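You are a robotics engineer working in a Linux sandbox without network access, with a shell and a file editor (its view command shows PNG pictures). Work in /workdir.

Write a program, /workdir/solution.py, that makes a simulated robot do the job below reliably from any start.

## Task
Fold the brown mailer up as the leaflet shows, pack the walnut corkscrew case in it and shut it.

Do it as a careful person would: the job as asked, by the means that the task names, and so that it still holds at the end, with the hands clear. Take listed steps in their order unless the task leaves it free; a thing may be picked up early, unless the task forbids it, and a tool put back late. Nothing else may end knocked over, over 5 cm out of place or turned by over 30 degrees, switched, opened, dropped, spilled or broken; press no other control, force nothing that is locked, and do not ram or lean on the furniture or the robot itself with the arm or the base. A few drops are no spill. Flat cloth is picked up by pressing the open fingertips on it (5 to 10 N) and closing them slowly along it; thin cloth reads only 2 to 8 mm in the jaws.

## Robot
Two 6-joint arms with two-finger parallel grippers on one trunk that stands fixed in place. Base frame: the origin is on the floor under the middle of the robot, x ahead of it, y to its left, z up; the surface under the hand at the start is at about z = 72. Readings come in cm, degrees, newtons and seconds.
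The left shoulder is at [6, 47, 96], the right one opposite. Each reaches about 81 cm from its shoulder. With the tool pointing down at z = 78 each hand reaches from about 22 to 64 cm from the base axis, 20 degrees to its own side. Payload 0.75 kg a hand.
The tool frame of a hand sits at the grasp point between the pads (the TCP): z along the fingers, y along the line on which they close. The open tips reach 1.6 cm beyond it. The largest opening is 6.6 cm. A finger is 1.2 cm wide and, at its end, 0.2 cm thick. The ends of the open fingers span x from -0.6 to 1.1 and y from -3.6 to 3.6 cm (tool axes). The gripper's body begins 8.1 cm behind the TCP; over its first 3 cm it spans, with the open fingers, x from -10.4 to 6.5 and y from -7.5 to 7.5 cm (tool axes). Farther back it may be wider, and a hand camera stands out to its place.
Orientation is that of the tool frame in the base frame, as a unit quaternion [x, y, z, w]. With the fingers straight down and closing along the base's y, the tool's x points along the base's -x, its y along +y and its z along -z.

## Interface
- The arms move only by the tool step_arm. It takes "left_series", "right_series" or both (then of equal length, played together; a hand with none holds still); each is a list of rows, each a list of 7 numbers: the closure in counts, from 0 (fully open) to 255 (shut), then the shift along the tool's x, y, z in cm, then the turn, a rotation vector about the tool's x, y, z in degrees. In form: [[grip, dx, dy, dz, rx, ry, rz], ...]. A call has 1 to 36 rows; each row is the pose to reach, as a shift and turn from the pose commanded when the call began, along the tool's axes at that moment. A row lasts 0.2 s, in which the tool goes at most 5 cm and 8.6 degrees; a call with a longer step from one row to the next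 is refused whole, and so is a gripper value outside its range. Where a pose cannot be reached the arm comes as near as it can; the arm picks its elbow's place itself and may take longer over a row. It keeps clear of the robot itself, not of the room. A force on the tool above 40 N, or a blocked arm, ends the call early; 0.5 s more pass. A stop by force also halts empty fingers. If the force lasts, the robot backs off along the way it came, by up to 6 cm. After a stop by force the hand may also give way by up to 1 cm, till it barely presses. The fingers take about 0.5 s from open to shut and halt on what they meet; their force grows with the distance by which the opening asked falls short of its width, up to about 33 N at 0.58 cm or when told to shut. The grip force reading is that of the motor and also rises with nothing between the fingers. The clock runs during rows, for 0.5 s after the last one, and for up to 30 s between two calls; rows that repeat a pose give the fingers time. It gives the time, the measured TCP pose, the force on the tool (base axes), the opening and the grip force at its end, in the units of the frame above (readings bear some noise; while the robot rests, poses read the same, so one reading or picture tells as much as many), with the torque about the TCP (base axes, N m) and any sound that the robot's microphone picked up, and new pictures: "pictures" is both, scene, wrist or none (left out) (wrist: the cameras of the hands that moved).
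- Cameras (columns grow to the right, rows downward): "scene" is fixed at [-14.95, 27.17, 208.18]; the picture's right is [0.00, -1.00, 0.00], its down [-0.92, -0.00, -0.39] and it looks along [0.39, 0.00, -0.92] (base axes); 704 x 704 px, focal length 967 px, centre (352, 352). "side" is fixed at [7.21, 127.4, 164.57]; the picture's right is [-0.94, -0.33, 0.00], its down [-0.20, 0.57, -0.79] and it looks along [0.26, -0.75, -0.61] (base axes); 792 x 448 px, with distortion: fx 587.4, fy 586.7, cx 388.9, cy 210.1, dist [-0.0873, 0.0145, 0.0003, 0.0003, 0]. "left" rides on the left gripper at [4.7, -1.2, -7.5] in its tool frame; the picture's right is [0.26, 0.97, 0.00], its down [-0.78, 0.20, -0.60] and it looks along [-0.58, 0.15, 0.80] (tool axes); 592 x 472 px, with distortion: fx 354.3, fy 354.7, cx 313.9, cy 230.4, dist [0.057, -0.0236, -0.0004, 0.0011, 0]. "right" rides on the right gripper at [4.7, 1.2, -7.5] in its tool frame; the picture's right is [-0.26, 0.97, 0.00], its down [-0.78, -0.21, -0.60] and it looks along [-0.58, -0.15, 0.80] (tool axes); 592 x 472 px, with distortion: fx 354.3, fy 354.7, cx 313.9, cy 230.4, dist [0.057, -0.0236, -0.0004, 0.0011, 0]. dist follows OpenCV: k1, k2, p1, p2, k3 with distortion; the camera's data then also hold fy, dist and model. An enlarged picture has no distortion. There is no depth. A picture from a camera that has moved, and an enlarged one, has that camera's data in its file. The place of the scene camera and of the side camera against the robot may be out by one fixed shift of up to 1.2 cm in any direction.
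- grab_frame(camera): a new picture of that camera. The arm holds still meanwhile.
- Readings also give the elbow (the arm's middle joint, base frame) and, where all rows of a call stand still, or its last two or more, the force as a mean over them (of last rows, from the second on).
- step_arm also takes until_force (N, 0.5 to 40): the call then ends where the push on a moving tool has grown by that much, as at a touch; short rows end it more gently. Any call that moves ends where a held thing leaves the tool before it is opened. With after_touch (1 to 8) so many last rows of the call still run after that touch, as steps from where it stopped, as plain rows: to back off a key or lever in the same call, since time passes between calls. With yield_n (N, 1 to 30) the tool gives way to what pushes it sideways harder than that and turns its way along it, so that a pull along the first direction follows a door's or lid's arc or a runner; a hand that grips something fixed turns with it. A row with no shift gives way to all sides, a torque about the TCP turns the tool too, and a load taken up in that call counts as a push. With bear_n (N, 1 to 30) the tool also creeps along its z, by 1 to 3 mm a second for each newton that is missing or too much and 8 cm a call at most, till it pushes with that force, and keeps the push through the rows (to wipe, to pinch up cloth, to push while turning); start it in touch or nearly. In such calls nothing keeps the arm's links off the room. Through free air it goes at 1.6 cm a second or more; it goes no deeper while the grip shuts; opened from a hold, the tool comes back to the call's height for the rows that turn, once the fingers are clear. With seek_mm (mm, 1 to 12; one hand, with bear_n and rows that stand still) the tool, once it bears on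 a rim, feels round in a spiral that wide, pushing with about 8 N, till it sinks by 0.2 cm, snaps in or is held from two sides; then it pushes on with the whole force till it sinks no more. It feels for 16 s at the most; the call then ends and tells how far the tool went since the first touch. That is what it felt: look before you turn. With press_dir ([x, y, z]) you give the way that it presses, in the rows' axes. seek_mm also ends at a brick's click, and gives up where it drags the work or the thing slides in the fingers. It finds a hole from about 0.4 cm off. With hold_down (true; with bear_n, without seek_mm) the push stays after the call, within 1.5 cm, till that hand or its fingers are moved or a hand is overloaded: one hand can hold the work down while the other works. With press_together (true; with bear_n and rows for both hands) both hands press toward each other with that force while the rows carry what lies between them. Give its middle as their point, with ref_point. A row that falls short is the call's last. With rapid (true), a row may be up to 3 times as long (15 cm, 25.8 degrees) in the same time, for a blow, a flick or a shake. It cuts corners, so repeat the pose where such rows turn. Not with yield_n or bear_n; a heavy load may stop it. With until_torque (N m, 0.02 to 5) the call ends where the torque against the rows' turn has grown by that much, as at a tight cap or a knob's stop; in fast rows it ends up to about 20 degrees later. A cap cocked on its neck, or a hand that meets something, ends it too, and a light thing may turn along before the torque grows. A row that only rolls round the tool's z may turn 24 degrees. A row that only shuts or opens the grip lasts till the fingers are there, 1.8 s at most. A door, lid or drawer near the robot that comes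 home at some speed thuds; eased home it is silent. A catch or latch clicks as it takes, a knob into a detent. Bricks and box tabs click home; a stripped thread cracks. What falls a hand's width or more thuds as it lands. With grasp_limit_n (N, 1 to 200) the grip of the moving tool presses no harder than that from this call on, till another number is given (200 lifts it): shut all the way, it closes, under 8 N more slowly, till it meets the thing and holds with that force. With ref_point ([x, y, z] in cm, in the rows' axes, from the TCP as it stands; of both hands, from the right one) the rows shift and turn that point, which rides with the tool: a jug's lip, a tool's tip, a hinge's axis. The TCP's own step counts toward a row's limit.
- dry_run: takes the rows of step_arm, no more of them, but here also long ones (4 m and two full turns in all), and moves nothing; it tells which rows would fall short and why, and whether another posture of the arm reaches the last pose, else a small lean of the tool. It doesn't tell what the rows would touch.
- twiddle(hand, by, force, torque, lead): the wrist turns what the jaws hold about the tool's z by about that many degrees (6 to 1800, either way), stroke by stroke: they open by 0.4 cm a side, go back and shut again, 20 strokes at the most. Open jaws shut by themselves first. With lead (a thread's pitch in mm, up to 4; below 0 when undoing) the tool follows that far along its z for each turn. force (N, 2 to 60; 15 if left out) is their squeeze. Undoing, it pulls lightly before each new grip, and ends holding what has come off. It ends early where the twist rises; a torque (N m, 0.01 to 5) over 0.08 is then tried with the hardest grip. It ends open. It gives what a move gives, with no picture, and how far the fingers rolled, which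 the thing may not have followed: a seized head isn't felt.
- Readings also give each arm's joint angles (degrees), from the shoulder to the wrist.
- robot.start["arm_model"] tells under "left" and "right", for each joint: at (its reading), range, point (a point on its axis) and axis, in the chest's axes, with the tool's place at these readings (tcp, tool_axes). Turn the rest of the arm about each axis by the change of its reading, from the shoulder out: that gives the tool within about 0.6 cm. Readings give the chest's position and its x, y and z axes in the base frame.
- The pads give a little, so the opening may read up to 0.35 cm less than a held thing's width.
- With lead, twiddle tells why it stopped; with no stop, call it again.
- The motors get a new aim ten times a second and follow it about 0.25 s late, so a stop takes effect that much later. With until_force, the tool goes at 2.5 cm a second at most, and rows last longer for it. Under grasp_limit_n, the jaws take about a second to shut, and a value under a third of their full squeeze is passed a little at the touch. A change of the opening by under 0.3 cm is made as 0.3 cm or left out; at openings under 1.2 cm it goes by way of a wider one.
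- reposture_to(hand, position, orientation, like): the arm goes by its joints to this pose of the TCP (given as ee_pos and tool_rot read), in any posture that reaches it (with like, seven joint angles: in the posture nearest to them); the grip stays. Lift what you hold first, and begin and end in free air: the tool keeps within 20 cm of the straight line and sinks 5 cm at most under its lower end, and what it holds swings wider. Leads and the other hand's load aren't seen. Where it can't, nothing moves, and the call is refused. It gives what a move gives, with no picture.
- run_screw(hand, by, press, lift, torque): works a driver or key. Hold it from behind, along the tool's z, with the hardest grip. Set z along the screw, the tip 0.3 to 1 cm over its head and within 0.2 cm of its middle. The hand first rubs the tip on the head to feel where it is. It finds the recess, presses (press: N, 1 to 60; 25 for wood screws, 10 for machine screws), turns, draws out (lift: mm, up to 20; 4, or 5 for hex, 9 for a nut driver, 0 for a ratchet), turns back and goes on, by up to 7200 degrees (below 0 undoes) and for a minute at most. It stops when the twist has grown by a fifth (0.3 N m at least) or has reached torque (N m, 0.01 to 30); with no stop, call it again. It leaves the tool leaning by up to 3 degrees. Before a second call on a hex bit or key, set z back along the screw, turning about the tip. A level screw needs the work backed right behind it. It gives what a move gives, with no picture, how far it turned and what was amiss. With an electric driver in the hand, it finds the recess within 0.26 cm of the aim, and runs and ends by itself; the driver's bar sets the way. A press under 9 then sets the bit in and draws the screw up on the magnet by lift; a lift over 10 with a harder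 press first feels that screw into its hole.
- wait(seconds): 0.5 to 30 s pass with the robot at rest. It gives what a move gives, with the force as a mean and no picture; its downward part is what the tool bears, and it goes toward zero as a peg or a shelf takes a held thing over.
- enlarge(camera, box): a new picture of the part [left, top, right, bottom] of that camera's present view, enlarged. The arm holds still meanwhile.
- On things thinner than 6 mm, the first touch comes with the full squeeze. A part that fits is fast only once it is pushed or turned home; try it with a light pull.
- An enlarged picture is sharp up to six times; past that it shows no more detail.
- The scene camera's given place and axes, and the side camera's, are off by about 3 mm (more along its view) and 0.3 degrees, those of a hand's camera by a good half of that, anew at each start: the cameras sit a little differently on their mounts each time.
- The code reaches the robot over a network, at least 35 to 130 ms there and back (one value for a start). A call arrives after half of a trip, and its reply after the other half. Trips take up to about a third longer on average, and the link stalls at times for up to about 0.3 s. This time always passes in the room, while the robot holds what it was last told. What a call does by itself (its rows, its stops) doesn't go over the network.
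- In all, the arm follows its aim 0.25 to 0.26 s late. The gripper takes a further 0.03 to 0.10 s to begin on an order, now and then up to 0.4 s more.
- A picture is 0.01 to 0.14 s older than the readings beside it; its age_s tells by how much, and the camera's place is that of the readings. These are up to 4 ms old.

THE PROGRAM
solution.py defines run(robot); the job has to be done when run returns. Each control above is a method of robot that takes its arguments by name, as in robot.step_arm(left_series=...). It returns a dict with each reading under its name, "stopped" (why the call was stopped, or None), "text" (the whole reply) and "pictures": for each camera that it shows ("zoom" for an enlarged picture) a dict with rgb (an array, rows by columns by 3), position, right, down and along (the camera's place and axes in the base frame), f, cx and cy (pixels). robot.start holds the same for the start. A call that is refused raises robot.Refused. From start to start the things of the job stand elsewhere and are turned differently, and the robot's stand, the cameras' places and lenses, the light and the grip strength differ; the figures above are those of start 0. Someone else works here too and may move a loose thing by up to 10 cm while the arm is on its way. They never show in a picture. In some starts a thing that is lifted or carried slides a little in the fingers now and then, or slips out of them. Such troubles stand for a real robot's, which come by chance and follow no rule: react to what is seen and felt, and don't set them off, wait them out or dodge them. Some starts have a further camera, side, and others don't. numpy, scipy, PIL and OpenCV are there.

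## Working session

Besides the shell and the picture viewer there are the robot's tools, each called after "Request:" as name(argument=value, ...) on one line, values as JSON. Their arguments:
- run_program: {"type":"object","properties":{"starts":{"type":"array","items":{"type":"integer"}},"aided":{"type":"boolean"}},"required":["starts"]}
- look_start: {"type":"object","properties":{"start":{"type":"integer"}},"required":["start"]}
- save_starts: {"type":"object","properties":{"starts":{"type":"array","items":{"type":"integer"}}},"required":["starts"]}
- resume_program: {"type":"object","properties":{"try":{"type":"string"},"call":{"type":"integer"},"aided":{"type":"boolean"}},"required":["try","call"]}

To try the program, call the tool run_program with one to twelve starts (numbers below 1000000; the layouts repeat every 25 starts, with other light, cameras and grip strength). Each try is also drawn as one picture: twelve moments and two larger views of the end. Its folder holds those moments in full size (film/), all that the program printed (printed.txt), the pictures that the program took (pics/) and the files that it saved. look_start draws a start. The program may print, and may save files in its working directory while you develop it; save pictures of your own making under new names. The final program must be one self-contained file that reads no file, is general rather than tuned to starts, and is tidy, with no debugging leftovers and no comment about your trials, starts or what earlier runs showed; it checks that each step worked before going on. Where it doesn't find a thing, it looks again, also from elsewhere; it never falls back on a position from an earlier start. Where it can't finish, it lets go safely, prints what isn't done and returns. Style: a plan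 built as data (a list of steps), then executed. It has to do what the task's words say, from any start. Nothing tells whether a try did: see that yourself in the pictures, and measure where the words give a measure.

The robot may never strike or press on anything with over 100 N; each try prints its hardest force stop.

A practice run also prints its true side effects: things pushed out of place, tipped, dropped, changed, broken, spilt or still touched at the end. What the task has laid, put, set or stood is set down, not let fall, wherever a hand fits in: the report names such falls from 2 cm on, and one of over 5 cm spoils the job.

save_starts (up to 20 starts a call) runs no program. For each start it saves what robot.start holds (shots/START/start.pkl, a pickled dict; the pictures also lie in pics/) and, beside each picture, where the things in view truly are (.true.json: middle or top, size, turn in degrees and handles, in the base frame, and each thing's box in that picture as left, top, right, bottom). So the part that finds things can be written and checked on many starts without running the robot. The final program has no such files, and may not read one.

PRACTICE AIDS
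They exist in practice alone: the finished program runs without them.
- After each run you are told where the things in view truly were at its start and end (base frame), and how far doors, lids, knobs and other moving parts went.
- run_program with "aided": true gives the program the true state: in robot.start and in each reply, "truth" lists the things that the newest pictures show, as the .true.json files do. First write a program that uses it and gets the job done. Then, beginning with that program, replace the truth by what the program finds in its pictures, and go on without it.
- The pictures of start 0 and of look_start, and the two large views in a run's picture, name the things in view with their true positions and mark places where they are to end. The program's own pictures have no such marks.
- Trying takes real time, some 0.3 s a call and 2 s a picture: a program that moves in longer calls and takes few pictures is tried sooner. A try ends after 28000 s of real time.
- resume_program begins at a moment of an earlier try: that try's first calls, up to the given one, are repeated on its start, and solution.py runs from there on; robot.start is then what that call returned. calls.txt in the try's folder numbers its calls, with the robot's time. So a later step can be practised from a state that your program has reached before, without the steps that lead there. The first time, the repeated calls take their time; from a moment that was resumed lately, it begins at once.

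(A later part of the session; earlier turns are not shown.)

```bash
cd /workdir && cat src/d_track.py; cat dev/devlib.py; cat dev/all.py; cat g.sh; cat dev/ed.py
```

```text
# ---------------------------------------------------------------- following the mailer as it is folded

NAMES = list(PANELS)
CREASES = NAMES[1:]      # each is named after the panel that it carries
FOLDS = {"front": (0, 110, 2.5), "back": (0, 105, 1.5), "lid": (-12, 93, 1.5), "tuck": (-8, 120, 3), "ear": (-52, 125, 3),
         "outer": (0, 92, 2), "top": (0, 104, 3), "inner": (0, 110, 3), "wing": (-8, 125, 3)}     # least, most, step of a search


def fold_range(crease):
    return FOLDS[crease.split()[-1]][:2]


def lineage(name):
    """The creases between a panel and the base."""
    return [] if name == "base" else [name] + lineage(PANELS[name][0])


def list_rims(step=0.55):
    """Points along both edges of each panel's rim: panel, crease that it lies on or 0, place, direction and outward."""
    hinges = [(k, NAMES.index(parent), np.array(point), np.array(axis), np.dot(outline, axis))
              for k, (parent, point, axis, outline) in enumerate(PANELS.values()) if parent]
    rims = []
    for k, panel in enumerate(PANELS.values()):
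        corners = np.array(panel[3], float)
        turn = np.sign(cv2.contourArea(np.float32(corners), True))
        for a, b in zip(corners, np.roll(corners, -1, 0)):
            n = round(np.linalg.norm(b - a) / step)
            for s in np.arange(0.5, n) / max(n, 1):
                p, t = a + s * (b - a), unit(b - a)
                crease = [child for child, parent, point, axis, span in hinges if k in (child, parent)
                          and abs((p - point) @ (axis[1], -axis[0])) < 0.15 and span.min() < p @ axis < span.max()]
                rims += [(k, sum(crease[:1]), *p, z, *t, 0, turn * t[1], -turn * t[0], np.sign(z - 0.1)) for z in (0, CARD)]
    rims = np.array(rims)
    return rims[:, 0].astype(int), rims[:, 1].astype(int), rims[:, 2:5], rims[:, 5:8], rims[:, 8:]


def panel_chart():
    """For each panel, a chart of the flat blank in millimetres that is set where the panel lies."""
    chart = np.zeros((len(PANELS), 400, 400), np.uint8)
    for layer, panel in zip(chart, PANELS.values()):
        cv2.fillPoly(layer, [np.int32(np.round(10 * (np.array(panel[3]) + (20, 12))))], 1)
        cv2.erode(layer, np.ones((3, 3), np.uint8), layer)
    return chart.astype(bool)


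RIM_PANEL, RIM_CREASE, *RIM_LINES = list_rims()
CHART = panel_chart()
CARRIES = np.array([[crease in lineage(name) for crease in NAMES] for name in NAMES])
HINGES = np.array([[(*point, CARD / 2), (*axis, 0)] for _, point, axis, _ in PANELS.values()])
FACES = [np.array([[(x, y, z) for x, y in panel[3]] for z in (0, CARD)]) for panel in PANELS.values()]
BAND = 2.5      # half the length of the red band round the case
CASE_EDGES = np.array([[(*(half[1] * out + s * along)[:2], z), along, out] for z in (0, CASE[2])
                       for turn, half in zip((0, 90, 180, 270), ((6.25, 2.4), (2.4, 6.25)) * 2)
                       for along, out in [rot_z(turn).T[:2]] for s in np.arange(0.4 - half[0], half[0] - 0.3, 0.5)])


def placed_panels(box, angles):
    poses = panel_poses(angles)
    return box @ np.array([poses[name] for name in NAMES])


def unhidden(poses, eye, points):
    """Which points no panel hides from the eye."""
    back = np.linalg.inv(poses)
    eyes = (back[:, :3, :3] @ eye + back[:, :3, 3])[:, :, None]
    local = back[:, :3, :3] @ points.T + back[:, :3, 3:]
    clear = np.ones(len(points), bool)
    for z in (0, CARD):
        share = (z - local[:, 2]) / (eyes[:, 2] - local[:, 2] + 1e-9)
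        panel, k = np.nonzero((share > 5e-4) & (share < 0.4))
        hit = local[panel, :2, k] + share[panel, k, None] * (eyes[panel, :2, 0] - local[panel, :2, k])
        column, row = np.clip(10 * (hit + (20, 12)) + 0.5, 0, 399).astype(int).T
        clear[k[CHART[panel, row, column]]] = False
    return clear


class Evidence:
    """What a picture tells of brown things on the table: where they lie and where edges run."""

    def __init__(self, view, near, table=None):
        self.view, self.scale = view, view.f[0] / np.linalg.norm(near - view.pose[:3, 3])     # pixels a centimetre
        self.table = tone_round(view, near) if table is None else table
        self.tone = view.warm - self.table
        brown = np.clip((self.tone - BROWN) / 0.1, -1, 1).astype(np.float32)
        self.small = cv2.resize(brown, None, fx=0.5, fy=0.5, interpolation=cv2.INTER_AREA)
        layers = np.log(view.light + 8), cv2.GaussianBlur(brown, (0, 0), 1)
        self.slopes = np.dstack([cv2.Sobel(a, cv2.CV_32F, dx, 1 - dx, scale=1 / 8) for a in layers for dx in (1, 0)])

    def lines(self, points, along, outward):
        """Pixels of points on edges, the edges' outward normals in the picture and their foreshortening."""
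        uv, ahead, beside = self.view.project(np.stack([points, points + 0.01 * along, points + 0.01 * outward]))
        across = (ahead - uv)[:, ::-1] * [1, -1]
        length = np.linalg.norm(across, axis=1) + 1e-9
        across *= (np.where(((beside - uv) * across).sum(1) < 0, -1, 1) / length)[:, None]
        return uv, across, self.view.inside(uv) * length * 100 / self.scale

    def support(self, uv, across, offsets):
        """How much the picture looks like an edge at offsets, in centimetres, from each point."""
        at = np.float32(uv[:, None] + self.scale * offsets[:, None] * across[:, None])
        slopes = cv2.remap(self.slopes, at, None, cv2.INTER_LINEAR).reshape(*at.shape[:2], 2, 2)
        shade, tone = np.einsum("nkcd,nd->cnk", slopes, across)
        return shade ** 2 / (shade ** 2 + 0.03 ** 2) + np.clip(-3 * tone, 0, 1.5)

    def follow(self, points, along, outward, weight, motions, spread, reach):
        """Change of a model's parameters that lays its edges on those of the picture."""
        uv, across, length = self.lines(points, along, outward)
        moved = self.view.project(points[:, None] + 0.01 * motions) - uv[:, None]
        slope = np.einsum("nkd,nd->nk", moved, across) * 100 / self.scale
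        offsets = np.arange(-3 * reach, 3.01 * reach, max(reach / 5, 0.8 / self.scale))
        support, change = self.support(uv, across, offsets) ** 2, np.zeros(len(spread))
        for width in np.linspace(reach, reach / 2.5, 8):
            pull = support * np.exp(-0.5 * ((offsets - (slope @ change)[:, None]) / width) ** 2)
            total = pull.sum(1) + 1e-9
            trust = weight * length * total / (total + 0.15 * 0.2 / np.ptp(offsets[:2])) / (0.25 + width) ** 2
            change = np.linalg.solve((slope.T * trust) @ slope + np.diag(spread ** -2.0), slope.T @ (trust * (pull @ offsets) / total))
        return change

    def cover(self, poses):
        """The mailer's silhouette at half the picture's size."""
        mask = np.zeros(self.small.shape, np.uint8)
        for T, faces in zip(poses, FACES):
            corners = self.view.project(apply(T, faces)).reshape(-1, 2)
            cv2.fillConvexPoly(mask, cv2.convexHull(np.int32(8 * corners - 4)), 1, shift=4)
        return mask

    def rims(self, poses, angles):
        """The edges in sight: their panels, places, directions, outward directions and weights."""
        R = poses[RIM_PANEL, :3, :3]
        points, along, outward = (np.einsum("nij,nj->ni", R, part) for part in RIM_LINES)
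        points = points + poses[RIM_PANEL, :3, 3]
        weight = 0.55 * np.clip(np.abs([90] + [angles[name] for name in CREASES]) / 30 - 0.5, 0, 1)[RIM_CREASE]
        use = np.flatnonzero(weight)
        use = use[unhidden(poses, self.view.pose[:3, 3], points[use])]
        return RIM_PANEL[use], points[use], along[use], outward[use], weight[use]

    def crowding(self, uv, across, length):
        """How many edges fall on the same line of the picture at each point."""
        a, b = cKDTree(uv).query_pairs(0.55 * self.scale, output_type="ndarray").T
        step, alike = (uv[b] - uv[a]) / self.scale, (across[a] * across[b]).sum(1) ** 8
        beside = np.abs((step * across[a]).sum(1))
        ahead = np.sqrt(np.maximum((step ** 2).sum(1) - beside ** 2, 0))
        shared = alike * np.exp(-0.5 * (beside / 0.14) ** 2) * np.maximum(1 - ahead / (0.275 * (length[a] + length[b]) + 1e-6), 0)
        return 1 + np.bincount(np.r_[a, b], np.tile(shared, 2), len(uv))

    def score(self, box, angles):
        """How well a state of the mailer explains the picture."""
        poses = placed_panels(box, angles)
        _, *lines, weight = self.rims(poses, angles)
        uv, across, length = self.lines(*lines)
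        edges = self.support(uv, across, np.array([-0.09, 0, 0.09])).mean(1)
        area = 4 * cv2.sumElems(self.small * self.cover(poses))[0] / self.scale ** 2
        return (weight * length / self.crowding(uv, across, length)) @ (edges - 0.3) + area

    def merit(self, box, angles, expected):
        return self.score(box, angles) - 4 * sum(min(abs(angles[name] - expected[name]) / 25, 1) for name in CREASES)

    def search(self, box, angles):
        """Rough pose of the mailer within a hand's width of a pose, by its silhouette."""
        def shifted(turn):
            B = box @ pose(R=rot_z(turn))
            mask = self.cover(placed_panels(B, angles))
            x, y, w, h = cv2.boundingRect(mask)
            shape = np.float32(np.pad(mask[y:y + h, x:x + w], 4))
            shape -= 0.5 * (cv2.dilate(shape, np.ones((9, 9))) - shape)
            match = cv2.matchTemplate(padded[y:y + h + 2 * far + 8, x:x + w + 2 * far + 8], shape, cv2.TM_CCORR)
            _, top, _, where = cv2.minMaxLoc(match)
            uv = self.view.project(B[:3, 3] + np.eye(3, 3, -1))
            shift = np.linalg.solve((uv[1:] - uv[0]).T, 2.0 * (np.array(where) - far))
            return 4 * top / self.scale ** 2 - 0.1 * abs(turn) - np.linalg.norm(shift), pose((*shift, 0)) @ B

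        far = int(7 * self.scale)
        padded = np.pad(self.small, far + 4)
        return max(map(shifted, range(-45, 46, 3)), key=lambda found: found[0])[1]

    def refine(self, box, angles, creases, reaches):
        """Fit the mailer's pose and some of its creases to the edges near them."""
        for reach in reaches:
            poses = placed_panels(box, angles)
            panels, points, *lines = self.rims(poses, angles)
            free = [NAMES.index(name) for name in creases]
            pivots, axes = np.einsum("kij,kcj->cki", poses[free, :3, :3], HINGES[free])
            folding = radians(1) * np.cross(axes, points[:, None] - pivots - poses[free, :3, 3]) * CARRIES[panels][:, free, None]
            change = self.follow(points, *lines, np.hstack([sliding(box, points), folding]), np.r_[1, 1, [3] * (1 + len(free))], reach)
            box = slid(box, change)
            angles = squared({**angles, **{name: np.clip(angles[name] + by, *fold_range(name)) for name, by in zip(creases, change[3:])}})
        return box, angles

    def scan(self, box, angles, crease, expected):
        """The two angles of a crease that explain the picture best."""
        tries = np.arange(*fold_range(crease), FOLDS[crease.split()[-1]][2])
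        merits = np.array([self.merit(box, {**angles, crease: a}, expected) for a in tries])
        best = tries[merits.argmax()]
        return best, tries[np.argmax(merits - 1e6 * (np.abs(tries - best) < 8))]

    def read(self, box, angles, expected, creases):
        """The state of the mailer, near a rough one, that explains the picture best."""
        def best(*states):
            return max(states, key=lambda state: self.merit(*state, expected))

        def polished(box, angles):
            return best((box, squared(angles)), self.refine(box, squared(angles), creases, (0.25, 0.15)))

        box, _ = self.refine(box, angles, [], (0.8, 0.5, 0.3))
        beside = [polished(box @ pose((x, 0, 0)), angles) for x in (0, -0.8, 0.8)]     # a double wall's two edges look alike
        state = best(*beside, self.refine(box, angles, creases, (0.8, 0.5, 0.3, 0.15)))
        for crease in creases:
            box, angles = state
            for a in self.scan(box, angles, crease, expected):
                tried = {**angles, crease: a}
                for child in creases:
                    if PANELS[child][0] == crease and abs(a - angles[crease]) > 3:
                        tried[child] = self.scan(box, tried, child, expected)[0]
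                state = best(state, polished(box, tried))
        return state

    def shows_mailer(self, box, angles):
        """Whether the picture is brown where the mailer would be."""
        covered = self.small[self.cover(placed_panels(box, angles)) > 0]
        return np.count_nonzero(covered > 0) > 0.8 * len(covered)

    def search_case(self):
        """Rough pose of the case, by its red band between two ends of wood."""
        scale = 2
        uv, corner = plan_view(self.view, TABLE + CASE[2], scale)
        tone = self.view.at(self.tone, uv) * self.view.inside(uv)
        red, brown = np.float32(tone > RED), np.float32(tone > BROWN)
        grid = np.stack(np.meshgrid(*[np.arange(-18, 19) / scale] * 2), -1)
        best = (-1, None)
        for yaw in range(0, 180, 5):
            x, y = np.abs(grid @ rot_z(yaw)[:2, :2]).transpose(2, 0, 1)
            band, top, ring = ((x < a) & (y < b) for a, b in ((BAND, 2.4), (6.25, 2.4), (8, 4.2)))
            band, ends, ring = (np.float32(part / part.sum()) for part in (band, top & ~band, ring & ~top))
            match = cv2.matchTemplate(red, 2 * band - ends - ring, cv2.TM_CCORR) + cv2.matchTemplate(brown, ends - ring, cv2.TM_CCORR)
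            _, top, _, where = cv2.minMaxLoc(match)
            best = max(best, (top, flat(*(corner + (np.array(where) + 18) / scale), yaw)), key=lambda found: found[0])
        return best[1]

    def fit_case(self, case):
        """Lay the case's edges on those of the picture; gives how well they match, and the pose."""
        for reach in (0.8, 0.5, 0.3, 0.2):
            points, along, outward = (CASE_EDGES @ case[:3, :3].T).transpose(1, 0, 2)
            points = points + case[:3, 3]
            weight = 0.5 * ((CASE_EDGES[:, 0, 2] > 0) | (((self.view.pose[:3, 3] - points) * outward).sum(1) > 0))
            case = slid(case, self.follow(points, along, outward, weight, sliding(case, points), np.array([2, 2, 10.0]), reach))
        uv, across, length = self.lines(points, along, outward)
        return (weight * length) @ self.support(uv, across, np.array([-0.1, 0, 0.1])).mean(1), case

    def shows_case(self, case, within):
        """Whether the red band lies where it would with the case at this pose."""
        spots = np.mgrid[-5:5.1:0.25, -5:5.1:0.25, CASE[2]:3].reshape(3, -1).T
        uv = self.view.project(apply(case, spots))
        red = spots[self.view.inside(uv) & (self.view.at(self.tone, uv) > RED), :2]
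        return 11 < len(red) * 0.25 ** 2 < 40 and np.linalg.norm(red.mean(0) * (0.6, 1)) < within

    def find_case(self):
        """Pose of the case, or None where it is not in sight."""
        rough = self.search_case()
        _, case = max((self.fit_case(rough @ pose(R=rot_z(turn))) for turn in (0, 90)), key=lambda found: found[0])
        return case if self.shows_case(case, 0.9) else None


def sliding(T, points):
    """How points of a thing on the table move with its x, its y and its turn."""
    spin = np.cross((0, 0, radians(1)), points - T[:3, 3])
    return np.stack(np.broadcast_arrays([1.0, 0, 0], [0, 1.0, 0], spin), 1)


def slid(T, change):
    return pose(T[:3, 3] + (*change[:2], 0), rot_z(change[2]) @ T[:3, :3])


import pickle, time, os
np.set_printoptions(precision=2, suppress=True, linewidth=200)
def say(*a):
    open('log.txt','a').write(' '.join(str(x) for x in a)+'\n')
TNAMES={'front wall':'front','back wall':'back','lid':'lid','tuck flap':'tuck'}
for h in HANDS:
    for a,b in (('front ear','front ear'),('back ear','back ear'),('outer wall','outer'),('wall top','top'),('inner wall','inner'),('lid wing','wing')): TNAMES[f'{h} {a}']=f'{h} {b}'
SHORT={n:(''.join(w[0] for w in n.split()) if ' ' in n else {'front':'F','back':'B'}.get(n,n)) for n in TNAMES.values()}
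def truth_box(reply):
    T={t['name']:t for t in reply.get('truth') or []}
    ang={TNAMES[k[13:]]:t['now'] for k,t in T.items() if k[13:] in TNAMES}
    case=[(t['centre'],t['yaw'],t.get('tilt')) for k,t in T.items() if 'walnut' in k]
    m=T.get('brown mailer'); return (flat(*m['centre'][:2],m['yaw']) if m else None),ang,(case[0] if case else None),(m or {}).get('tilt')
def show(ang,old={}): return ' '.join(f'{SHORT[k]}={v:.0f}' for k,v in sorted(ang.items()) if k in SHORT and abs(v-old.get(k,0))>2.5)
def where(B): return f'@{B[0,3]:.1f},{B[1,3]:.1f} {yaw_of(B):.0f}' if B is not None else ''
def wsnap(rig,h,name,off,half=70):
    sg=-SIDE[h]
    right=np.array([.26*sg,.97,0]); down=np.array([-.78,.2*sg,-.6]); along=np.array([-.58,.15*sg,.8]); d=np.array(off)-[4.7,-1.2*sg,-7.5]
    u=354*(d@right)/(d@along)+314; v=354*(d@down)/(d@along)+230
    u=np.clip(u,half*1.25,592-half*1.25); v=np.clip(v,half,472-half)
    r=rig.robot.enlarge(camera=h,box=[int(u-half*1.25),int(v-half),int(u+half*1.25),int(v+half)])
    cv2.imwrite(f'{name}_w.png',r['pictures']['zoom']['rgb'][:,:,::-1]); return r
class Counted:
    """counts the calls and remembers the last pictures' replies"""
    def __init__(s,robot,n=0): s.robot=robot; s.start=robot.start; s.Refused=robot.Refused; s.n=n; s.last={}; s._h=[]
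    def __getattr__(s,name):
        def call(**k):
            s.n+=1; r=getattr(s.robot,name)(**k); s.last[name]=r; s.hist=getattr(s,'_h',[])
            if name in('grab_frame','enlarge'): s.last[name,k['camera']]=r
            s.hist.append(truth_box(r)[1]); del s.hist[:-30]
            odd=[l for l in r.get('text','').split('\n') if l.strip() and not l.startswith(('time:','left_','right_','chest ','left joints','right joints','truth','stops so far'))]
            if odd and name not in('grab_frame','enlarge') and 'pictures' not in k: say('      TXT',' | '.join(odd)[:220])
            return r
        return call
def packpic(p): return {**{k:v for k,v in p.items() if k!='rgb'},'png':cv2.imencode('.png',np.asarray(p['rgb']))[1]}
class Logged(Job):
    """the real job; the truth, where there is one, is only written to the log"""
    D=np.eye(4); n=0; tseen={}; pics={}; marks=True; forces=False; step=''; said={}
    def __init__(self,robot): Job0.__init__(self,Counted(robot)); self.scene0=robot.start['pictures']['scene']
    def go(self,hands,way,*a,**k): self.aimed=way[-1] if isinstance(way,list) else way; return Job0.go(self,hands,way,*a,**k)
    def stroke(self,hand,way,*a,**k): self.aimed=way[-1][0]; return Job0.stroke(self,hand,way,*a,**k)
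    def note(self,tag,hands=('right',),y=0):
        out=[]; f=lambda v:'('+' '.join(f'{x:.1f}' for x in v)+')'
        for hand in hands:
            a=self.rig.arms[hand]; T=inv(self.box)@a.true(); G=inv(self.box)@(self.world(hand,self.aimed) if hasattr(self,'aimed') and tag not in('off','rubbed','tilted','dragged','took','set','pulled') else a.true_at(a.goal))
            if tag!='off': out.append(f"{hand[0].upper()}{f(apply(T,TIP)-apply(G,TIP))} g{a.gap:.1f} "+(f"{(self.box[:3,:3].T@a.force).round().astype(int)}" if self.forces else f"F{np.linalg.norm(a.force):.0f}"))
        H=self.holder
        if H and H[0] not in hands:
            a=self.rig.arms[H[0]]; out.append(f"H{f(self.box[:3,:3].T@(apply(a.true(),TIP)-apply(H[1],TIP)))}"+(f"{(self.box[:3,:3].T@a.force).round().astype(int)}" if self.forces else f"F{np.linalg.norm(a.force):.0f}"))
        B,ang,case,tilt=truth_box(self.rig.reply)
        say('   ',tag,*out,show(ang,self.tseen),where(B),f't{tilt}' if tilt else '')
        if tag in self.pics: self.n+=1; wsnap(self.rig,hands[0],f'{self.n:02d}{tag}',self.pics[tag],45)
    def begin(self,name):
        self.step=name; self.rig.take(self.rig.robot.wait(seconds=0.5)) if self.marks else 0
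        say(f"# {name}  t={self.rig.reply['time']:.0f} call={self.rig.robot.n} wall={time.time()-T0:.0f}")
        if self.marks:
            d={k:v for k,v in self.__dict__.items() if k not in('rig','eyes')}
            pickle.dump((d,{h:a.__dict__ for h,a in self.rig.arms.items()},self.rig.clicks,{'camera':self.eyes.camera},self.scene0),open(f's{self.rig.robot.n}.pkl','wb'))
    def recover(self):
        import traceback; say('   FAIL',traceback.format_exc().strip().split('\n')[-1][:200]); Job0.recover(self)
    always=False
    def doubts(self,angles,creases): self.first=dict(angles); return Job0.doubts(self,angles,creases) or (creases[::-1] if self.always else [])
    def check_case(self,within):
        case=self.case; E=self.eyes.from_hand('right',case[:3,3]); spots=np.mgrid[-5:5.1:0.25,-5:5.1:0.25,2.8:3].reshape(3,-1).T; uv=E.view.project(apply(case,spots))
        red=spots[E.view.inside(uv)&(E.view.at(E.tone,uv)>RED),:2]; say('    band',len(red)/16,red.mean(0) if len(red) else '')
        pickle.dump((packpic(self.rig.robot.last['grab_frame']['pictures']['right']),E.view.pose,case),open(f'wrist{self.rig.robot.n:03d}.pkl','wb'))
        Job0.check_case(self,within)
    def observe(self,creases):
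        R=self.rig.robot; before=(self.box,dict(self.angles),self.case); seen=dict(self.seen); t=time.time(); err=None
        for h in HANDS: R.last.pop(('enlarge',h),0)
        self.first=None; grab=self.eyes.grab; poses={}
        def grabbed(camera='scene'): v=grab(camera); poses[camera]=v.pose; return v
        self.eyes.grab=grabbed
        try: Job0.observe(self,creases)
        except Failed as e: err=e
        del self.eyes.grab
        full=R.last['grab_frame','scene']; zoom=R.last.get(('enlarge','scene'),full)
        side={h:(packpic(R.last['grab_frame',h]['pictures'][h]),packpic(R.last['enlarge',h]['pictures']['zoom']),poses[h]) for h in HANDS if ('enlarge',h) in R.last}
        B,ang,case,tilt=truth_box(full); B2,ang2,case2,_=truth_box(zoom); ang={**truth_box(self.rig.reply)[1],**ang2,**ang}; B=B if B is not None else B2; case=case or case2
        self.tseen={**self.tseen,**ang}
        if B is not None and max(self.angles.values())<5 and self.box is not None: self.D=pose(self.box[:3,3]-B[:3,3])
        pickle.dump(dict(step=self.step,creases=creases,before=before,seen=seen,after=(self.box,dict(self.angles),self.case),full=packpic(full['pictures']['scene']),zoom=packpic(list(zoom['pictures'].values())[0]),
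                         box=B,D=self.D,angles=self.tseen,shown=list(ang),case=case,tilt=tilt,camera=self.eyes.camera,edge=self.edge,side=side,first=self.first),open(f'look{R.n:03d}.pkl','wb'))
        if err: say('    => LOOK FAILED',err); raise err
        off=''
        if B is not None:
            E=inv(self.D@B)@self.box; e=np.r_[E[:2,3],yaw_of(E)]
            off=' '.join(f'{SHORT[k]}!{v:.0f}' for k,v in ang.items() if abs(v-self.angles[k])>7)+(f' POSE!{e}' if np.any(np.abs(e)>(.3,.3,1.5)) else '')
            if case and self.case is not None and np.linalg.norm((self.D@flat(*case[0][:2],0)-self.case)[:2,3])>.5: off+=f' CASE!{case}'
        if side and show(self.first,self.angles) and max(abs(v-self.angles[k]) for k,v in self.first.items())>7: off+=' (scene: '+show(self.first,self.angles)+')'
        say('    =>',show(self.angles,seen),where(self.box),off,'packed' if self.packed and before[2] is None and 'case' in self.step else '',
            'case'+where(self.case) if self.case is not None and (before[2] is None or apart(before[2],self.case)[0]>.5) else '',f'tilt{tilt}' if tilt else '')
Job0,Job,make_plan0=Job,Logged,make_plan
def make_plan(job):
    def wrapped(step):
        def act(): job.begin(step.name); step.act()
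        return step._replace(act=act)
    return [wrapped(s) for s in make_plan0(job)]
T0=time.time(); run0=run; print0=print
def print(*a):
    print0(*a) if not a[0].startswith(('calibrate','feel','set the','raise','lift','fold','roll','move','pack','close','press','find')) else 0
    if a[0].startswith(('Done','Gave')): say('END',a[0],f'wall={time.time()-T0:.0f}')
def load_job(run,call,robot,cls=Logged):
    d,arms,clicks,e,scene=pickle.load(open(f'/workdir/runs/{run}/s{call}.pkl','rb'))
    for h,v in list(arms.items()): arms[h]=Arm.__new__(Arm); arms[h].__dict__.update(v)
    j=cls.__new__(cls); j.__dict__.update(d); j.rig=Rig.__new__(Rig); R=Counted(robot,call); j.rig.__dict__.update(robot=R,arms=arms,clicks=clicks,reply=robot.start)
    j.eyes=Eyes.__new__(Eyes); j.eyes.__dict__.update(e,rig=j.rig,robot=R,sights={h:[] for h in HANDS}); return j
def finish(j):
    left=execute(j,make_plan(j)); say('LEFT',left and left.name,f"t={j.rig.reply['time']:.0f} wall={time.time()-T0:.0f}"); j.recover() if j.holder else 0
#!/bin/bash
# g.sh run [regex]: one line a step
cd /workdir; cut -c1-150 runs/$1/log.txt | sed 's/^ *//; s/ wall=[0-9]*//; s/ *$//; s/  */ /g' | tr '\n' '|' | sed 's/|# /\n# /g' | grep -E "${2:-.}" | cut -c1-${W:-700}; echo
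import re
class Src:
    def __init__(s,p): s.p=p; s.t=open(p).read()
    def put(s,name,text,indent='    '):
        m=re.search(r'\n'+indent+r'(@staticmethod\n'+indent+r')?def '+name+r'\(.*?(?=\n\n'+indent+r'(@staticmethod|def )|\n\n\n|\n*\Z)',s.t,re.S); assert m,name
        s.t=s.t[:m.start()]+('\n'+text.strip('\n') if text else '')+s.t[m.end():]
        s.t=s.t.replace('\n\n\n    def','\n\n    def'); return s
    def rep(s,a,b,n=1):
        assert a in s.t,a; s.t=s.t.replace(a,b) if n==0 else s.t.replace(a,b,n); return s
    def save(s): open(s.p,'w').write(s.t)
```

```bash
cd /workdir && W=420 ./g.sh 090_start141 'square|close|press|tuck|wing' ; echo; W=520 ./g.sh 090_start132 'front wall|close|square for the lid|press'; ls runs | tail -15
```

```text
# set the mailer square for the front wall t=56 call=50|=> @38.0,4.4 -88 CASE!([60.6, -19.4, 73.4], 180.0, 0)
# set the mailer square for the back wall t=168 call=98|gripped R(-0.0 0.2 -0.2) g0.2 F9 @38.7,4.1 -91|=> @34.6,2.6 -85 CASE!([60.6, -19.4, 73.4], 180.0, 0)
# set the mailer square for the first ear t=284 call=144|gripped R(-0.0 0.4 -0.1) g0.2 F13 B=86 rbe=-13 @34.5,2.6 -83|=> @36.4,2.3 -88 CASE!([60.6, -19.4, 73.4], 180.0, 0)
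# set the mailer square for the first ear t=306 call=155|gripped R(-0.1 0.4 -0.1) g0.2 F12 B=85 rbe=-13 @37.0,2.1 -88|=> lid=6 @36.0,2.3 -87 CASE!([60.6, -19.4, 73.4], 180.0, 0)
# set the mailer square for the ears and side walls t=377 call=181|gripped R(-0.3 0.4 0.2) g0.2 F13 B=76 rbe=-13 @36.8,2.4 -86|=> @39.3,1.9 -90 CASE!([60.6, -19.4, 73.4], 180.0, 0)
# set the mailer square for the ears and side walls t=398 call=192|gripped R(-0.0 0.0 -0.1) g0.2 F13 B=76 rbe=-13 @39.5,1.8 -90|=> @38.7,2.3 -89 CASE!([60.6, -19.4, 73.4], 180.0, 0)
# set the mailer square for the ears and side walls t=464 call=218|gripped R(-0.1 0.1 -0.0) g0.2 F12 B=76 rbe=-13 @39.6,2.1 -88|=> @38.8,2.3 -89 CASE!([60.6, -19.4, 73.4], 180.0, 0)
# set the mailer square for the ears and side walls t=610 call=273|gripped R(0.0 0.3 -0.1) g0.2 F17 B=87 rbe=92 rfe=96 @40.0,2.8 -89|=> @38.5,2.5 -88 CASE!([60.6, -19.4, 73.4], 180.0, 0)
# set the mailer square for the ears and side walls t=736 call=326|gripped R(0.1 0.3 -0.1) g0.2 F12 B=89 F=90 rbe=89 ri=101 ro=90 @39.7,2.9 -87 t1|=> @38.5,2.3 -88 CASE!([60.6, -19.4, 73.4], 180.0, 0)
# set the mailer square for the ears and side walls t=805 call=356|gripped R(-0.2 0.1 0.0) g0.2 F16 B=89 F=90 rbe=89 ri=101 @39.8,1.6 -88 t1|=> @38.8,2.0 -89 CASE!([60.6, -19.4, 73.4], 180.0, 0)
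# fold the right wing t=902 call=408|gripped L(0.1 -0.2 -0.1) g0.2 F12 B=89 lid=-1 rbe=89 @39.0,1.9 -88|over R(-0.1 0.4 -0.2) g0.0 F16 H(-0.0 -0.6 -0.1)F11 B=90 lid=0 rbe=89 ri=101 rw=172 tuck=-3 @38.8,2.1 -89|off H(-0.0 -0.4 -0.1)F15 B=90 lid=-0 rbe=89 ri=101 rw=98 tuck=-2 @38.8,2.1 -89|=> rw=97 @38.7,2.3 -89
# set the mailer square for the lid t=937 call=423|gripped L(0.2 0.1 0.2) g0.2 F11 B=90 F=90 ri=101 @39.0,2.1 -89 t1|=> @40.0,1.6 -90
# fold the left wing t=957 call=434|gripped R(-0.0 -0.4 -0.6) g0.2 F8 B=90 F=90 rbe=89 ri=101 @40.0,1.4 -91|over L(-0.1 0.3 0.2) g0.0 F14 H(0.1 -0.5 -0.6)F11 B=90 F=90 lw=172 rbe=89 @39.6,1.1 -88|off H(0.1 -0.4 -0.7)F10 B=90 lw=98 rbe=89 ri=101 @39.7,1.1 -89|=> lw=97 @39.6,1.3 -88
# fold the tuck flap t=993 call=449|held L(-0.4 -0.1 -0.5) g6.6 F15 B=90 F=90 ri=101 @39.7,1.1 -89|gripped R(0.1 0.5 0.1) g0.2 F6 H(-0.4 -0.1 -0.5)F15 B=90 F=90 rbe=89 tuck=2 @39.7,1.1 -89|over R(0.2 0.1 -0.1) g0.2 F18 H(-0.6 0.1 -0.7)F13 lid=16 rbe=89 ri=101 tuck=96 @40.4,1.0 -85|dwelt R(0.2 0.1 -0.1) g0.2 F12 H(-0.6 0.1 -0.7)F13 lid=16 rbe=89 ri=101 tuck=96 @40.5,1.0 -84|back R(0.1 0.2 0.1) g0.2 F3 H(-0.6 0.1 -0.7)
# set the mailer square for the lid t=1052 call=469|=> @39.4,1.9 -89
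# close the lid t=1080 call=479|held L(-0.3 -0.1 -0.4) g6.6 F18 B=91 F=90 lid=3 ri=100 @39.4,1.7 -89|at R(0.2 -0.0 -0.2) g4.6 F7 H(-0.3 -0.1 -0.4)F17 B=91 F=90 lid=3 rbe=89 @39.5,1.7 -89|pushed R(0.3 0.2 -0.1) g4.6 F16 H(-0.4 -0.1 -0.5)F19 B=91 F=90 lid=15 ri=100 tuck=88 @39.4,1.7 -89|pushed R(0.4 0.4 -0.2) g4.3 F9 H(-0.4 -0.1 -0.5)F16 B=91 F=90 lid=23 ri=100 tuck=104 @39.4,1.7 -89|pushed R(0.5 0.3 -0.7) g3.2 F21 H(-
# close the lid t=1144 call=505|held L(-0.3 -0.1 -0.4) g6.6 F21 B=91 ri=100 @39.4,1.6 -90|at R(-0.2 0.0 0.1) g4.6 F5 H(-0.2 -0.0 -0.4)F20 B=91 ri=100 @39.4,1.6 -90|pushed R(0.1 0.1 0.2) g4.6 F14 H(-0.3 -0.1 -0.4)F18 B=90 F=90 lid=48 ri=100 tuck=80 @39.4,1.6 -90|pushed R(0.1 0.4 0.3) g4.3 F12 H(-0.3 -0.1 -0.4)F17 B=90 F=90 lid=51 ri=100 tuck=101 @39.4,1.6 -90|pushed R(0.2 -0.1 -0.4) g3.2 F7 H(-0.5 -0.1 -0.6)F18 B=89 F
# press the lid home t=1205 call=529|pressed R(0.3 0.1 -0.1) g0.0 F16 B=91 lid=92 ri=100 tuck=88 @39.5,1.6 -89|off B=91 lid=92 ri=100 tuck=88 @39.5,1.5 -89|off B=91 lid=92 ri=100 tuck=88 @39.5,1.5 -89|=> lid=93 tuck=90 @39.4,1.7 -89|END Done: the case is in the mailer and the mailer is shut.|


# move the case out of the way of the front wall t=39 call=36|band 19.625 [ 0.31 -0.01]|took R(-0.2 0.1 -0.0) g4.7 F7 @32.7,9.1 -78|set R(-0.0 0.3 0.3) g6.6 F4 @32.7,9.1 -78|=> @32.7,9.3 -79
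# set the mailer square for the front wall t=58 call=50|=> @38.2,4.3 -87
# raise the front wall t=113 call=80|held R(0.3 0.1 -0.1) g6.6 F15 @38.0,4.1 -87|lifted L(-0.1 0.2 0.1) g6.6 F8 H(0.5 -0.3 -0.1)F19 F=4 @38.1,4.0 -88|rolled L(-0.5 0.5 -0.4) g6.6 F17 H(0.6 -0.2 -0.1)F19 F=9 @38.3,4.1 -89|TXT stopped in row 9 (right hand): the force on the tool passed its limit at 40 N (the readings are from after the stop); the commanded pose is|FAIL <run_path>.Failed: stopped in row 9 (right hand): the force on the tool passed its limit at 40 N (the readings are from after the stop); the c|=> LOOK
# set the mailer square for the front wall t=155 call=100|=> @37.8,4.6 -90 POSE![-0.16 0.59 -0.04] CASE!([61.0, -14.1, 73.4], 179.0, 0)
# raise the front wall t=175 call=110|held R(0.4 0.6 -0.1) g6.5 F15 @37.7,4.3 -90|lifted L(0.4 0.7 0.1) g6.6 F9 H(0.4 0.0 -0.1)F16 F=23 @37.7,4.3 -90|rolled L(-0.1 1.5 0.1) g6.6 F12 H(0.5 0.0 -0.1)F15 F=38 @37.9,4.4 -92|FAIL <run_path>.Failed: the finger slipped off the edge|=> @37.9,4.7 -92 POSE![-0.2 0.64 -0.07] CASE!([61.0, -14.1, 73.4], 179.0, 0)
# raise the front wall t=209 call=127|held R(0.2 0.3 -0.1) g6.6 F17 @37.1,4.4 -92|lifted L(0.6 0.0 0.1) g6.6 F9 H(0.3 0.0 -0.1)F17 F=22 @37.1,4.4 -93|rolled L(0.2 1.2 0.3) g6.6 F13 H(0.3 -0.0 -0.1)F17 F=44 @37.3,4.5 -94 t1|half L(0.0 0.4 -0.2) g5.9 F13 H(0.3 -0.1 -0.0)F19 F=64 @37.2,4.6 -94 t2|over L(1.0 -0.7 0.5) g3.0 F19 H(0.2 -0.0 -0.1)F18 F=142 lfe=-13 rfe=-13 @37.3,4.7 -94|dwelt L(0.9 -0.5 0.3) g3.0 F14 H(0.2 -0.0 -0.1)F17 F=146 lfe=-28 rfe=-28 @37.3,4.7 -94|off H(0.2 -0.0 -0.1)F18 F=87 lfe=-13 rfe=-13 @37.3,4
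# set the mailer square for the lid t=1012 call=453|=> @41.1,1.7 -90 rt!94 ri!85 POSE![-0.14 0.65 -0.07]
# set the mailer square for the lid t=1100 call=483|=> @40.6,1.5 -91 rt!94 ri!85 POSE![-0.17 0.62 -0.01]
# close the lid t=1128 call=493|held L(-0.2 0.1 -0.2) g6.6 F20 B=90 F=90 @40.5,1.3 -91|at R(0.2 0.5 0.3) g4.6 F4 H(-0.3 0.1 -0.2)F20 B=90 F=90 @40.5,1.3 -91|pushed R(0.6 0.0 -0.2) g4.6 F9 H(-0.3 0.1 -0.2)F21 B=91 F=90 lid=17 tuck=76 @40.5,1.3 -91|pushed R(0.6 0.7 0.0) g4.2 F13 H(-0.3 0.0 -0.2)F20 B=91 F=90 lid=22 tuck=109 @40.5,1.3 -91|pushed R(0.7 0.9 -1.3) g3.3 F21 H(-0.3 0.1 -0.2)F21 B=92 F=90 lid=20 tuck=132 @40.5,1.3 -91|TXT stopped in row 2 (right hand): the held thing left the tool; the commanded pose is now
# set the mailer square for the lid t=1180 call=518|TXT stopped in row 3 (right hand): the force on the tool passed its limit at 40 N (the readings are from after the stop); the commanded pose is|FAIL <run_path>.Failed: stopped in row 3 (right hand): the force on the tool passed its limit at 40 N (the readings are from after the stop); the c|=> lid=37 @40.6,1.7 -90 rt!94 ri!85 POSE![-0.19 0.66 0.09]
# close the lid t=1214 call=532|held L(-0.3 0.1 -0.2) g6.6 F18 B=90 F=89 lid=37 @40.5,1.5 -90|at R(-0.6 -1.4 -1.8) g4.6 F5 H(-0.3 0.1 -0.2)F18 B=90 F=90 lid=40 tuck=85 @40.5,1.5 -90|pushed R(-0.2 -0.9 -1.9) g4.6 F5 H(-0.4 0.1 -0.2)F19 B=90 F=90 lid=50 tuck=92 @40.5,1.5 -90|pushed R(0.1 -0.4 -1.8) g4.3 F12 H(-0.4 0.0 -0.3)F20 B=90 F=90 lid=51 tuck=111 @40.6,1.5 -90|pushed R(0.5 -0.3 -2.2) g3.3 F5 H(-0.5 -0.1 -0.4)F18 B=90 F=90 lid=60 tuck=122 @40.6,1.5 -90|TXT stopped in row 2 (right hand): the held thing left the t
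# press the lid home t=1277 call=557|pressed R(0.3 -0.2 -0.1) g0.0 F15 B=91 F=89 tuck=88 @38.4,0.9 -95|off B=91 F=89 tuck=88 @38.5,1.0 -95|off B=91 F=89 tuck=88 @38.5,1.0 -95|=> @38.5,1.2 -95 rt!94 ri!85 POSE![-0.2 0.56 -0.4 ]|END Done: the case is in the mailer and the mailer is shut.|

087_start122
088_start122
089_start122
090_start125
090_start126
090_start127
090_start128
090_start132
090_start133
090_start136
090_start138
090_start141
090_start143
090_start145
090_start146
```

```bash
cd /workdir && for r in runs/090_*; do echo "$r: $(grep -c '^#' $r/log.txt) steps; $(grep FAIL $r/log.txt | cut -c1-110 | tr '\n' ';')"; done; cat dev/e45.py
```

```text
runs/090_start125: 32 steps; 
runs/090_start126: 32 steps;    FAIL <run_path>.Failed: the finger slipped off the edge;   FAIL <run_path>.Failed: the finger slipped off the edge;
runs/090_start127: 34 steps; 
runs/090_start128: 35 steps;    FAIL <run_path>.Failed: stopped in row 9 (right hand): the force on the tool passed its limit at 40 N (the ;   FAIL <run_path>.Failed: the finger slipped off the edge;
runs/090_start132: 38 steps;    FAIL <run_path>.Failed: stopped in row 9 (right hand): the force on the tool passed its limit at 40 N (the ;    => LOOK FAILED the mailer is not in sight as it should be;   FAIL <run_path>.Failed: the finger slipped off the edge;   FAIL <run_path>.Failed: stopped in row 4 (right hand): the force on the tool passed its limit at 42 N (the ;   FAIL <run_path>.Failed: stopped in row 3 (right hand): the force on the tool passed its limit at 40 N (the ;
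runs/090_start133: 28 steps; 
runs/090_start136: 34 steps; 
runs/090_start138: 30 steps; 
runs/090_start141: 37 steps; 
runs/090_start143: 28 steps; 
runs/090_start145: 29 steps; 
runs/090_start146: 30 steps; 
def run(robot):
    t=robot.start['time']
    R,c=min((('086_start122',112,144.4),('086_start123',90,120),('086_start119',122,167),('086_start115',120,159)),key=lambda r:abs(r[2]-t))[:2]
    j=load_job(R,c,robot)
    play0=Rig.play; cnt=[0]; keep={}
    def play(rig,paths,gaps=None,free=False,**o):
        if len(paths)==2:
            cnt[0]+=1
            if cnt[0]==1: keep['q']=paths['right'][-1]
            else: paths={**paths,'right':[keep['q']]*len(paths['right'])}
            try: play0(rig,paths,gaps,free,**o)
            finally:
                B,ang,_,tilt=truth_box(rig.reply)
                say(cnt,*[f"{h[0]} F{A.force.round()} tip{apply(inv(j.box)@A.true(),TIP).round(1)}" for h,A in rig.arms.items()],show(ang),where(B),tilt)
            if cnt[0]==3: raise Failed('end')
            return
        return play0(rig,paths,gaps,free,**o)
    Rig.play=play
    try: j.raise_front('left')
    except Failed as e: say(e)
```

```bash
cd /workdir && grep -n "" runs/090_start132/log.txt | sed -n '/raise the front wall  t=113/,/raise the front wall  t=175/p' | cut -c1-330; echo ......; grep -n "" runs/090_start132/log.txt | sed -n '/close the lid  t=1128/,/press the lid/p' | cut -c1-330
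```

```text
23:# raise the front wall  t=113 call=80 wall=191
24:    held R(0.3 0.1 -0.1) g6.6 F15  @38.0,4.1 -87 
25:    lifted L(-0.1 0.2 0.1) g6.6 F8 H(0.5 -0.3 -0.1)F19 F=4 @38.1,4.0 -88 
26:    rolled L(-0.5 0.5 -0.4) g6.6 F17 H(0.6 -0.2 -0.1)F19 F=9 @38.3,4.1 -89 
27:      TXT stopped in row 9 (right hand): the force on the tool passed its limit at 40 N (the readings are from after the stop); the commanded pose is now the measured one
28:   FAIL <run_path>.Failed: stopped in row 9 (right hand): the force on the tool passed its limit at 40 N (the readings are from after the stop); the commanded pose is now the measured one
29:    => LOOK FAILED the mailer is not in sight as it should be
30:    => F=15 @38.7,4.3 -91  POSE![-0.22  0.65 -0.01] CASE!([61.0, -14.1, 73.4], 179.0, 0)   
31:# set the mailer square for the front wall  t=155 call=100 wall=256
32:    =>  @37.8,4.6 -90  POSE![-0.16  0.59 -0.04] CASE!([61.0, -14.1, 73.4], 179.0, 0)   
33:# raise the front wall  t=175 call=110 wall=279
......
177:# close the lid  t=1128 call=493 wall=1769
178:    held L(-0.2 0.1 -0.2) g6.6 F20 B=90 F=90 @40.5,1.3 -91 
179:    at R(0.2 0.5 0.3) g4.6 F4 H(-0.3 0.1 -0.2)F20 B=90 F=90 @40.5,1.3 -91 
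180:    pushed R(0.6 0.0 -0.2) g4.6 F9 H(-0.3 0.1 -0.2)F21 B=91 F=90 lid=17 tuck=76 @40.5,1.3 -91 
181:    pushed R(0.6 0.7 0.0) g4.2 F13 H(-0.3 0.0 -0.2)F20 B=91 F=90 lid=22 tuck=109 @40.5,1.3 -91 
182:    pushed R(0.7 0.9 -1.3) g3.3 F21 H(-0.3 0.1 -0.2)F21 B=92 F=90 lid=20 tuck=132 @40.5,1.3 -91 
183:      TXT stopped in row 2 (right hand): the held thing left the tool; the commanded pose is now the measured one
184:    pushed R(0.9 -0.9 -3.0) g3.4 F16 H(-0.3 0.1 -0.2)F20 B=92 F=90 lid=45 tuck=133 @40.2,1.1 -93 
185:      TXT stopped in row 13 (right hand): the held thing left the tool; the commanded pose is now the measured one
186:      TXT stopped in row 4 (right hand): the force on the tool passed its limit at 42 N (the readings are from after the stop); the commanded pose is now the measured one
187:   FAIL <run_path>.Failed: stopped in row 4 (right hand): the force on the tool passed its limit at 42 N (the readings are from after the stop); the commanded pose is now the measured one
188:    => lid=42 tuck=75 @38.1,1.1 -89 rt!93 ri!86 POSE![-0.12  0.55 -0.55] (scene: tuck=68)   
189:# set the mailer square for the lid  t=1180 call=518 wall=1830
190:      TXT stopped in row 3 (right hand): the force on the tool passed its limit at 40 N (the readings are from after the stop); the commanded pose is now the measured one
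191:   FAIL <run_path>.Failed: stopped in row 3 (right hand): the force on the tool passed its limit at 40 N (the readings are from after the stop); the commanded pose is now the measured one
192:    => lid=37 @40.6,1.7 -90 rt!94 ri!85 POSE![-0.19  0.66  0.09]   
193:# close the lid  t=1214 call=532 wall=1863
194:    held L(-0.3 0.1 -0.2) g6.6 F18 B=90 F=89 lid=37 @40.5,1.5 -90 
195:    at R(-0.6 -1.4 -1.8) g4.6 F5 H(-0.3 0.1 -0.2)F18 B=90 F=90 lid=40 tuck=85 @40.5,1.5 -90 
196:    pushed R(-0.2 -0.9 -1.9) g4.6 F5 H(-0.4 0.1 -0.2)F19 B=90 F=90 lid=50 tuck=92 @40.5,1.5 -90 
197:    pushed R(0.1 -0.4 -1.8) g4.3 F12 H(-0.4 0.0 -0.3)F20 B=90 F=90 lid=51 tuck=111 @40.6,1.5 -90 
198:    pushed R(0.5 -0.3 -2.2) g3.3 F5 H(-0.5 -0.1 -0.4)F18 B=90 F=90 lid=60 tuck=122 @40.6,1.5 -90 
199:      TXT stopped in row 2 (right hand): the held thing left the tool; the commanded pose is now the measured one
200:    pushed R(0.6 -0.4 -2.3) g3.0 F7 H(-0.5 -0.1 -0.4)F14 B=90 F=90 lid=62 tuck=121 @40.6,1.5 -90 
201:    entered R(0.1 -0.0 -0.1) g3.1 F13 H(-0.6 -0.0 -0.5)F12 F=90 lid=82 tuck=111 @40.6,1.5 -89 
202:    pressed R(0.6 0.1 -0.1) g5.5 F26 H(-0.7 -0.3 -1.2)F4 B=91 lid=91 tuck=88 @38.3,0.6 -95 
203:    off H(-0.9 -0.5 -1.5)F3 F=89 lid=91 tuck=88 @38.5,1.0 -95 
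204:    => lid=93 tuck=90 @38.5,1.2 -95 rt!94 ri!85 POSE![-0.23  0.51 -0.32]   
205:# press the lid home  t=1277 call=557 wall=1930
```

```bash
cd /workdir && sed -n '505,540p' runs/090_start132/calls.txt | cut -c1-200; ls runs/090_start132 | head -80 | tr '\n' ' '
```

```text
505 1169.0 s reposture_to
506 1169.1 s grab_frame
507 1169.3 s enlarge
508 1174.1 s step_arm
509 1174.2 s grab_frame
510 1174.4 s enlarge
511 1179.0 s step_arm
512 1180.2 s wait
513 1185.2 s step_arm
514 1190.0 s step_arm
515 1191.4 s step_arm
516 1193.8 s step_arm
517 1195.0 s step_arm
518 1197.4 s step_arm
519 1199.8 s step_arm
520 1204.6 s step_arm
521 1209.6 s step_arm
522 1210.4 s reposture_to
523 1211.2 s reposture_to
524 1211.4 s grab_frame
525 1211.6 s enlarge
526 1213.9 s wait
527 1218.7 s step_arm
528 1220.3 s step_arm
529 1222.0 s step_arm
530 1225.0 s step_arm
531 1226.0 s step_arm
532 1228.0 s step_arm
533 1229.6 s step_arm
534 1231.0 s step_arm
535 1232.3 s step_arm
536 1233.2 s step_arm
537 1236.0 s step_arm
538 1238.8 s step_arm
539 1249.5 s wait
540 1252.7 s step_arm
calls.txt film film.png log.txt look003.pkl look017.pkl look019.pkl look033.pkl look035.pkl look049.pkl look059.pkl look067.pkl look069.pkl look077.pkl look079.pkl look096.pkl look099.pkl look109.pkl look126.pkl look144.pkl look155.pkl look174.pkl look190.pkl look201.pkl look216.pkl look227.pkl look242.pkl look257.pkl look272.pkl look286.pkl look305.pkl look316.pkl look335.pkl look346.pkl look365.pkl look376.pkl look395.pkl look406.pkl look422.pkl look437.pkl look452.pkl look462.pkl look482.pkl look492.pkl look517.pkl look531.pkl look556.pkl look570.pkl pics printed.txt s100.pkl s110.pkl s127.pkl s145.pkl s156.pkl s175.pkl s191.pkl s20.pkl s202.pkl s217.pkl s228.pkl s243.pkl s258.pkl s273.pkl s287.pkl s306.pkl s317.pkl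 s336.pkl s347.pkl s36.pkl s366.pkl s377.pkl s396.pkl s4.pkl s407.pkl s423.pkl s438.pkl s453.pkl s463.pkl s483.pkl 
```

```bash
cd /workdir && sed -n '486,512p' runs/090_start132/calls.txt | cut -c1-200; echo; sed -n '80,104p' runs/090_start132/calls.txt | cut -c1-200; cat runs/090_start132/printed.txt | cut -c1-200; grep -c reposture runs/09*/calls.txt runs/086*/calls.txt | grep -v ':0'
```

```text
486 1125.8 s enlarge
487 1128.0 s wait
488 1132.6 s step_arm
489 1134.2 s step_arm
490 1135.8 s step_arm
491 1138.8 s step_arm
492 1139.8 s step_arm
493 1142.4 s step_arm
494 1144.3 s step_arm
495 1146.2 s step_arm
496 1147.8 s step_arm
497 1149.5 s step_arm
498 1152.7 s step_arm
499 1154.2 s step_arm
500 1156.8 s step_arm
501 1159.2 s step_arm
502 1163.9 s step_arm
503 1167.3 s step_arm
504 1168.2 s reposture_to
505 1169.0 s reposture_to
506 1169.1 s grab_frame
507 1169.3 s enlarge
508 1174.1 s step_arm
509 1174.2 s grab_frame
510 1174.4 s enlarge
511 1179.0 s step_arm
512 1180.2 s wait

80 112.8 s wait
81 117.5 s step_arm
82 119.1 s step_arm
83 120.9 s step_arm
84 125.6 s step_arm
85 127.0 s step_arm
86 131.4 s step_arm
87 133.9 s step_arm
88 136.2 s step_arm
89 138.8 s step_arm
90 141.4 s step_arm
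91 143.9 s step_arm
92 144.1 s grab_frame
93 144.4 s enlarge
94 151.4 s step_arm
95 151.5 s grab_frame
96 151.8 s enlarge
97 155.2 s wait
98 157.8 s step_arm
99 160.7 s step_arm
100 161.9 s step_arm
101 164.7 s step_arm
102 167.2 s step_arm
103 170.2 s step_arm
104 173.0 s step_arm
    stopped: stopped in row 9 (right hand): the force on the tool passed its limit at 40 N (the readings are from after the stop); the commanded pose is now the measured one
    stopped: the finger slipped off the edge
    stopped: stopped in row 4 (right hand): the force on the tool passed its limit at 42 N (the readings are from after the stop); the commanded pose is now the measured one
    stopped: stopped in row 3 (right hand): the force on the tool passed its limit at 40 N (the readings are from after the stop); the commanded pose is now the measured one
Done: the case is in the mailer and the mailer is shut.
runs/090_start132/calls.txt:4
runs/086_start104/calls.txt:4
runs/086_start105/calls.txt:2
runs/086_start112/calls.txt:2
runs/086_start114/calls.txt:2
runs/086_start115/calls.txt:2
runs/086_start119/calls.txt:2
runs/086_start122/calls.txt:2
runs/086_start123/calls.txt:8
```

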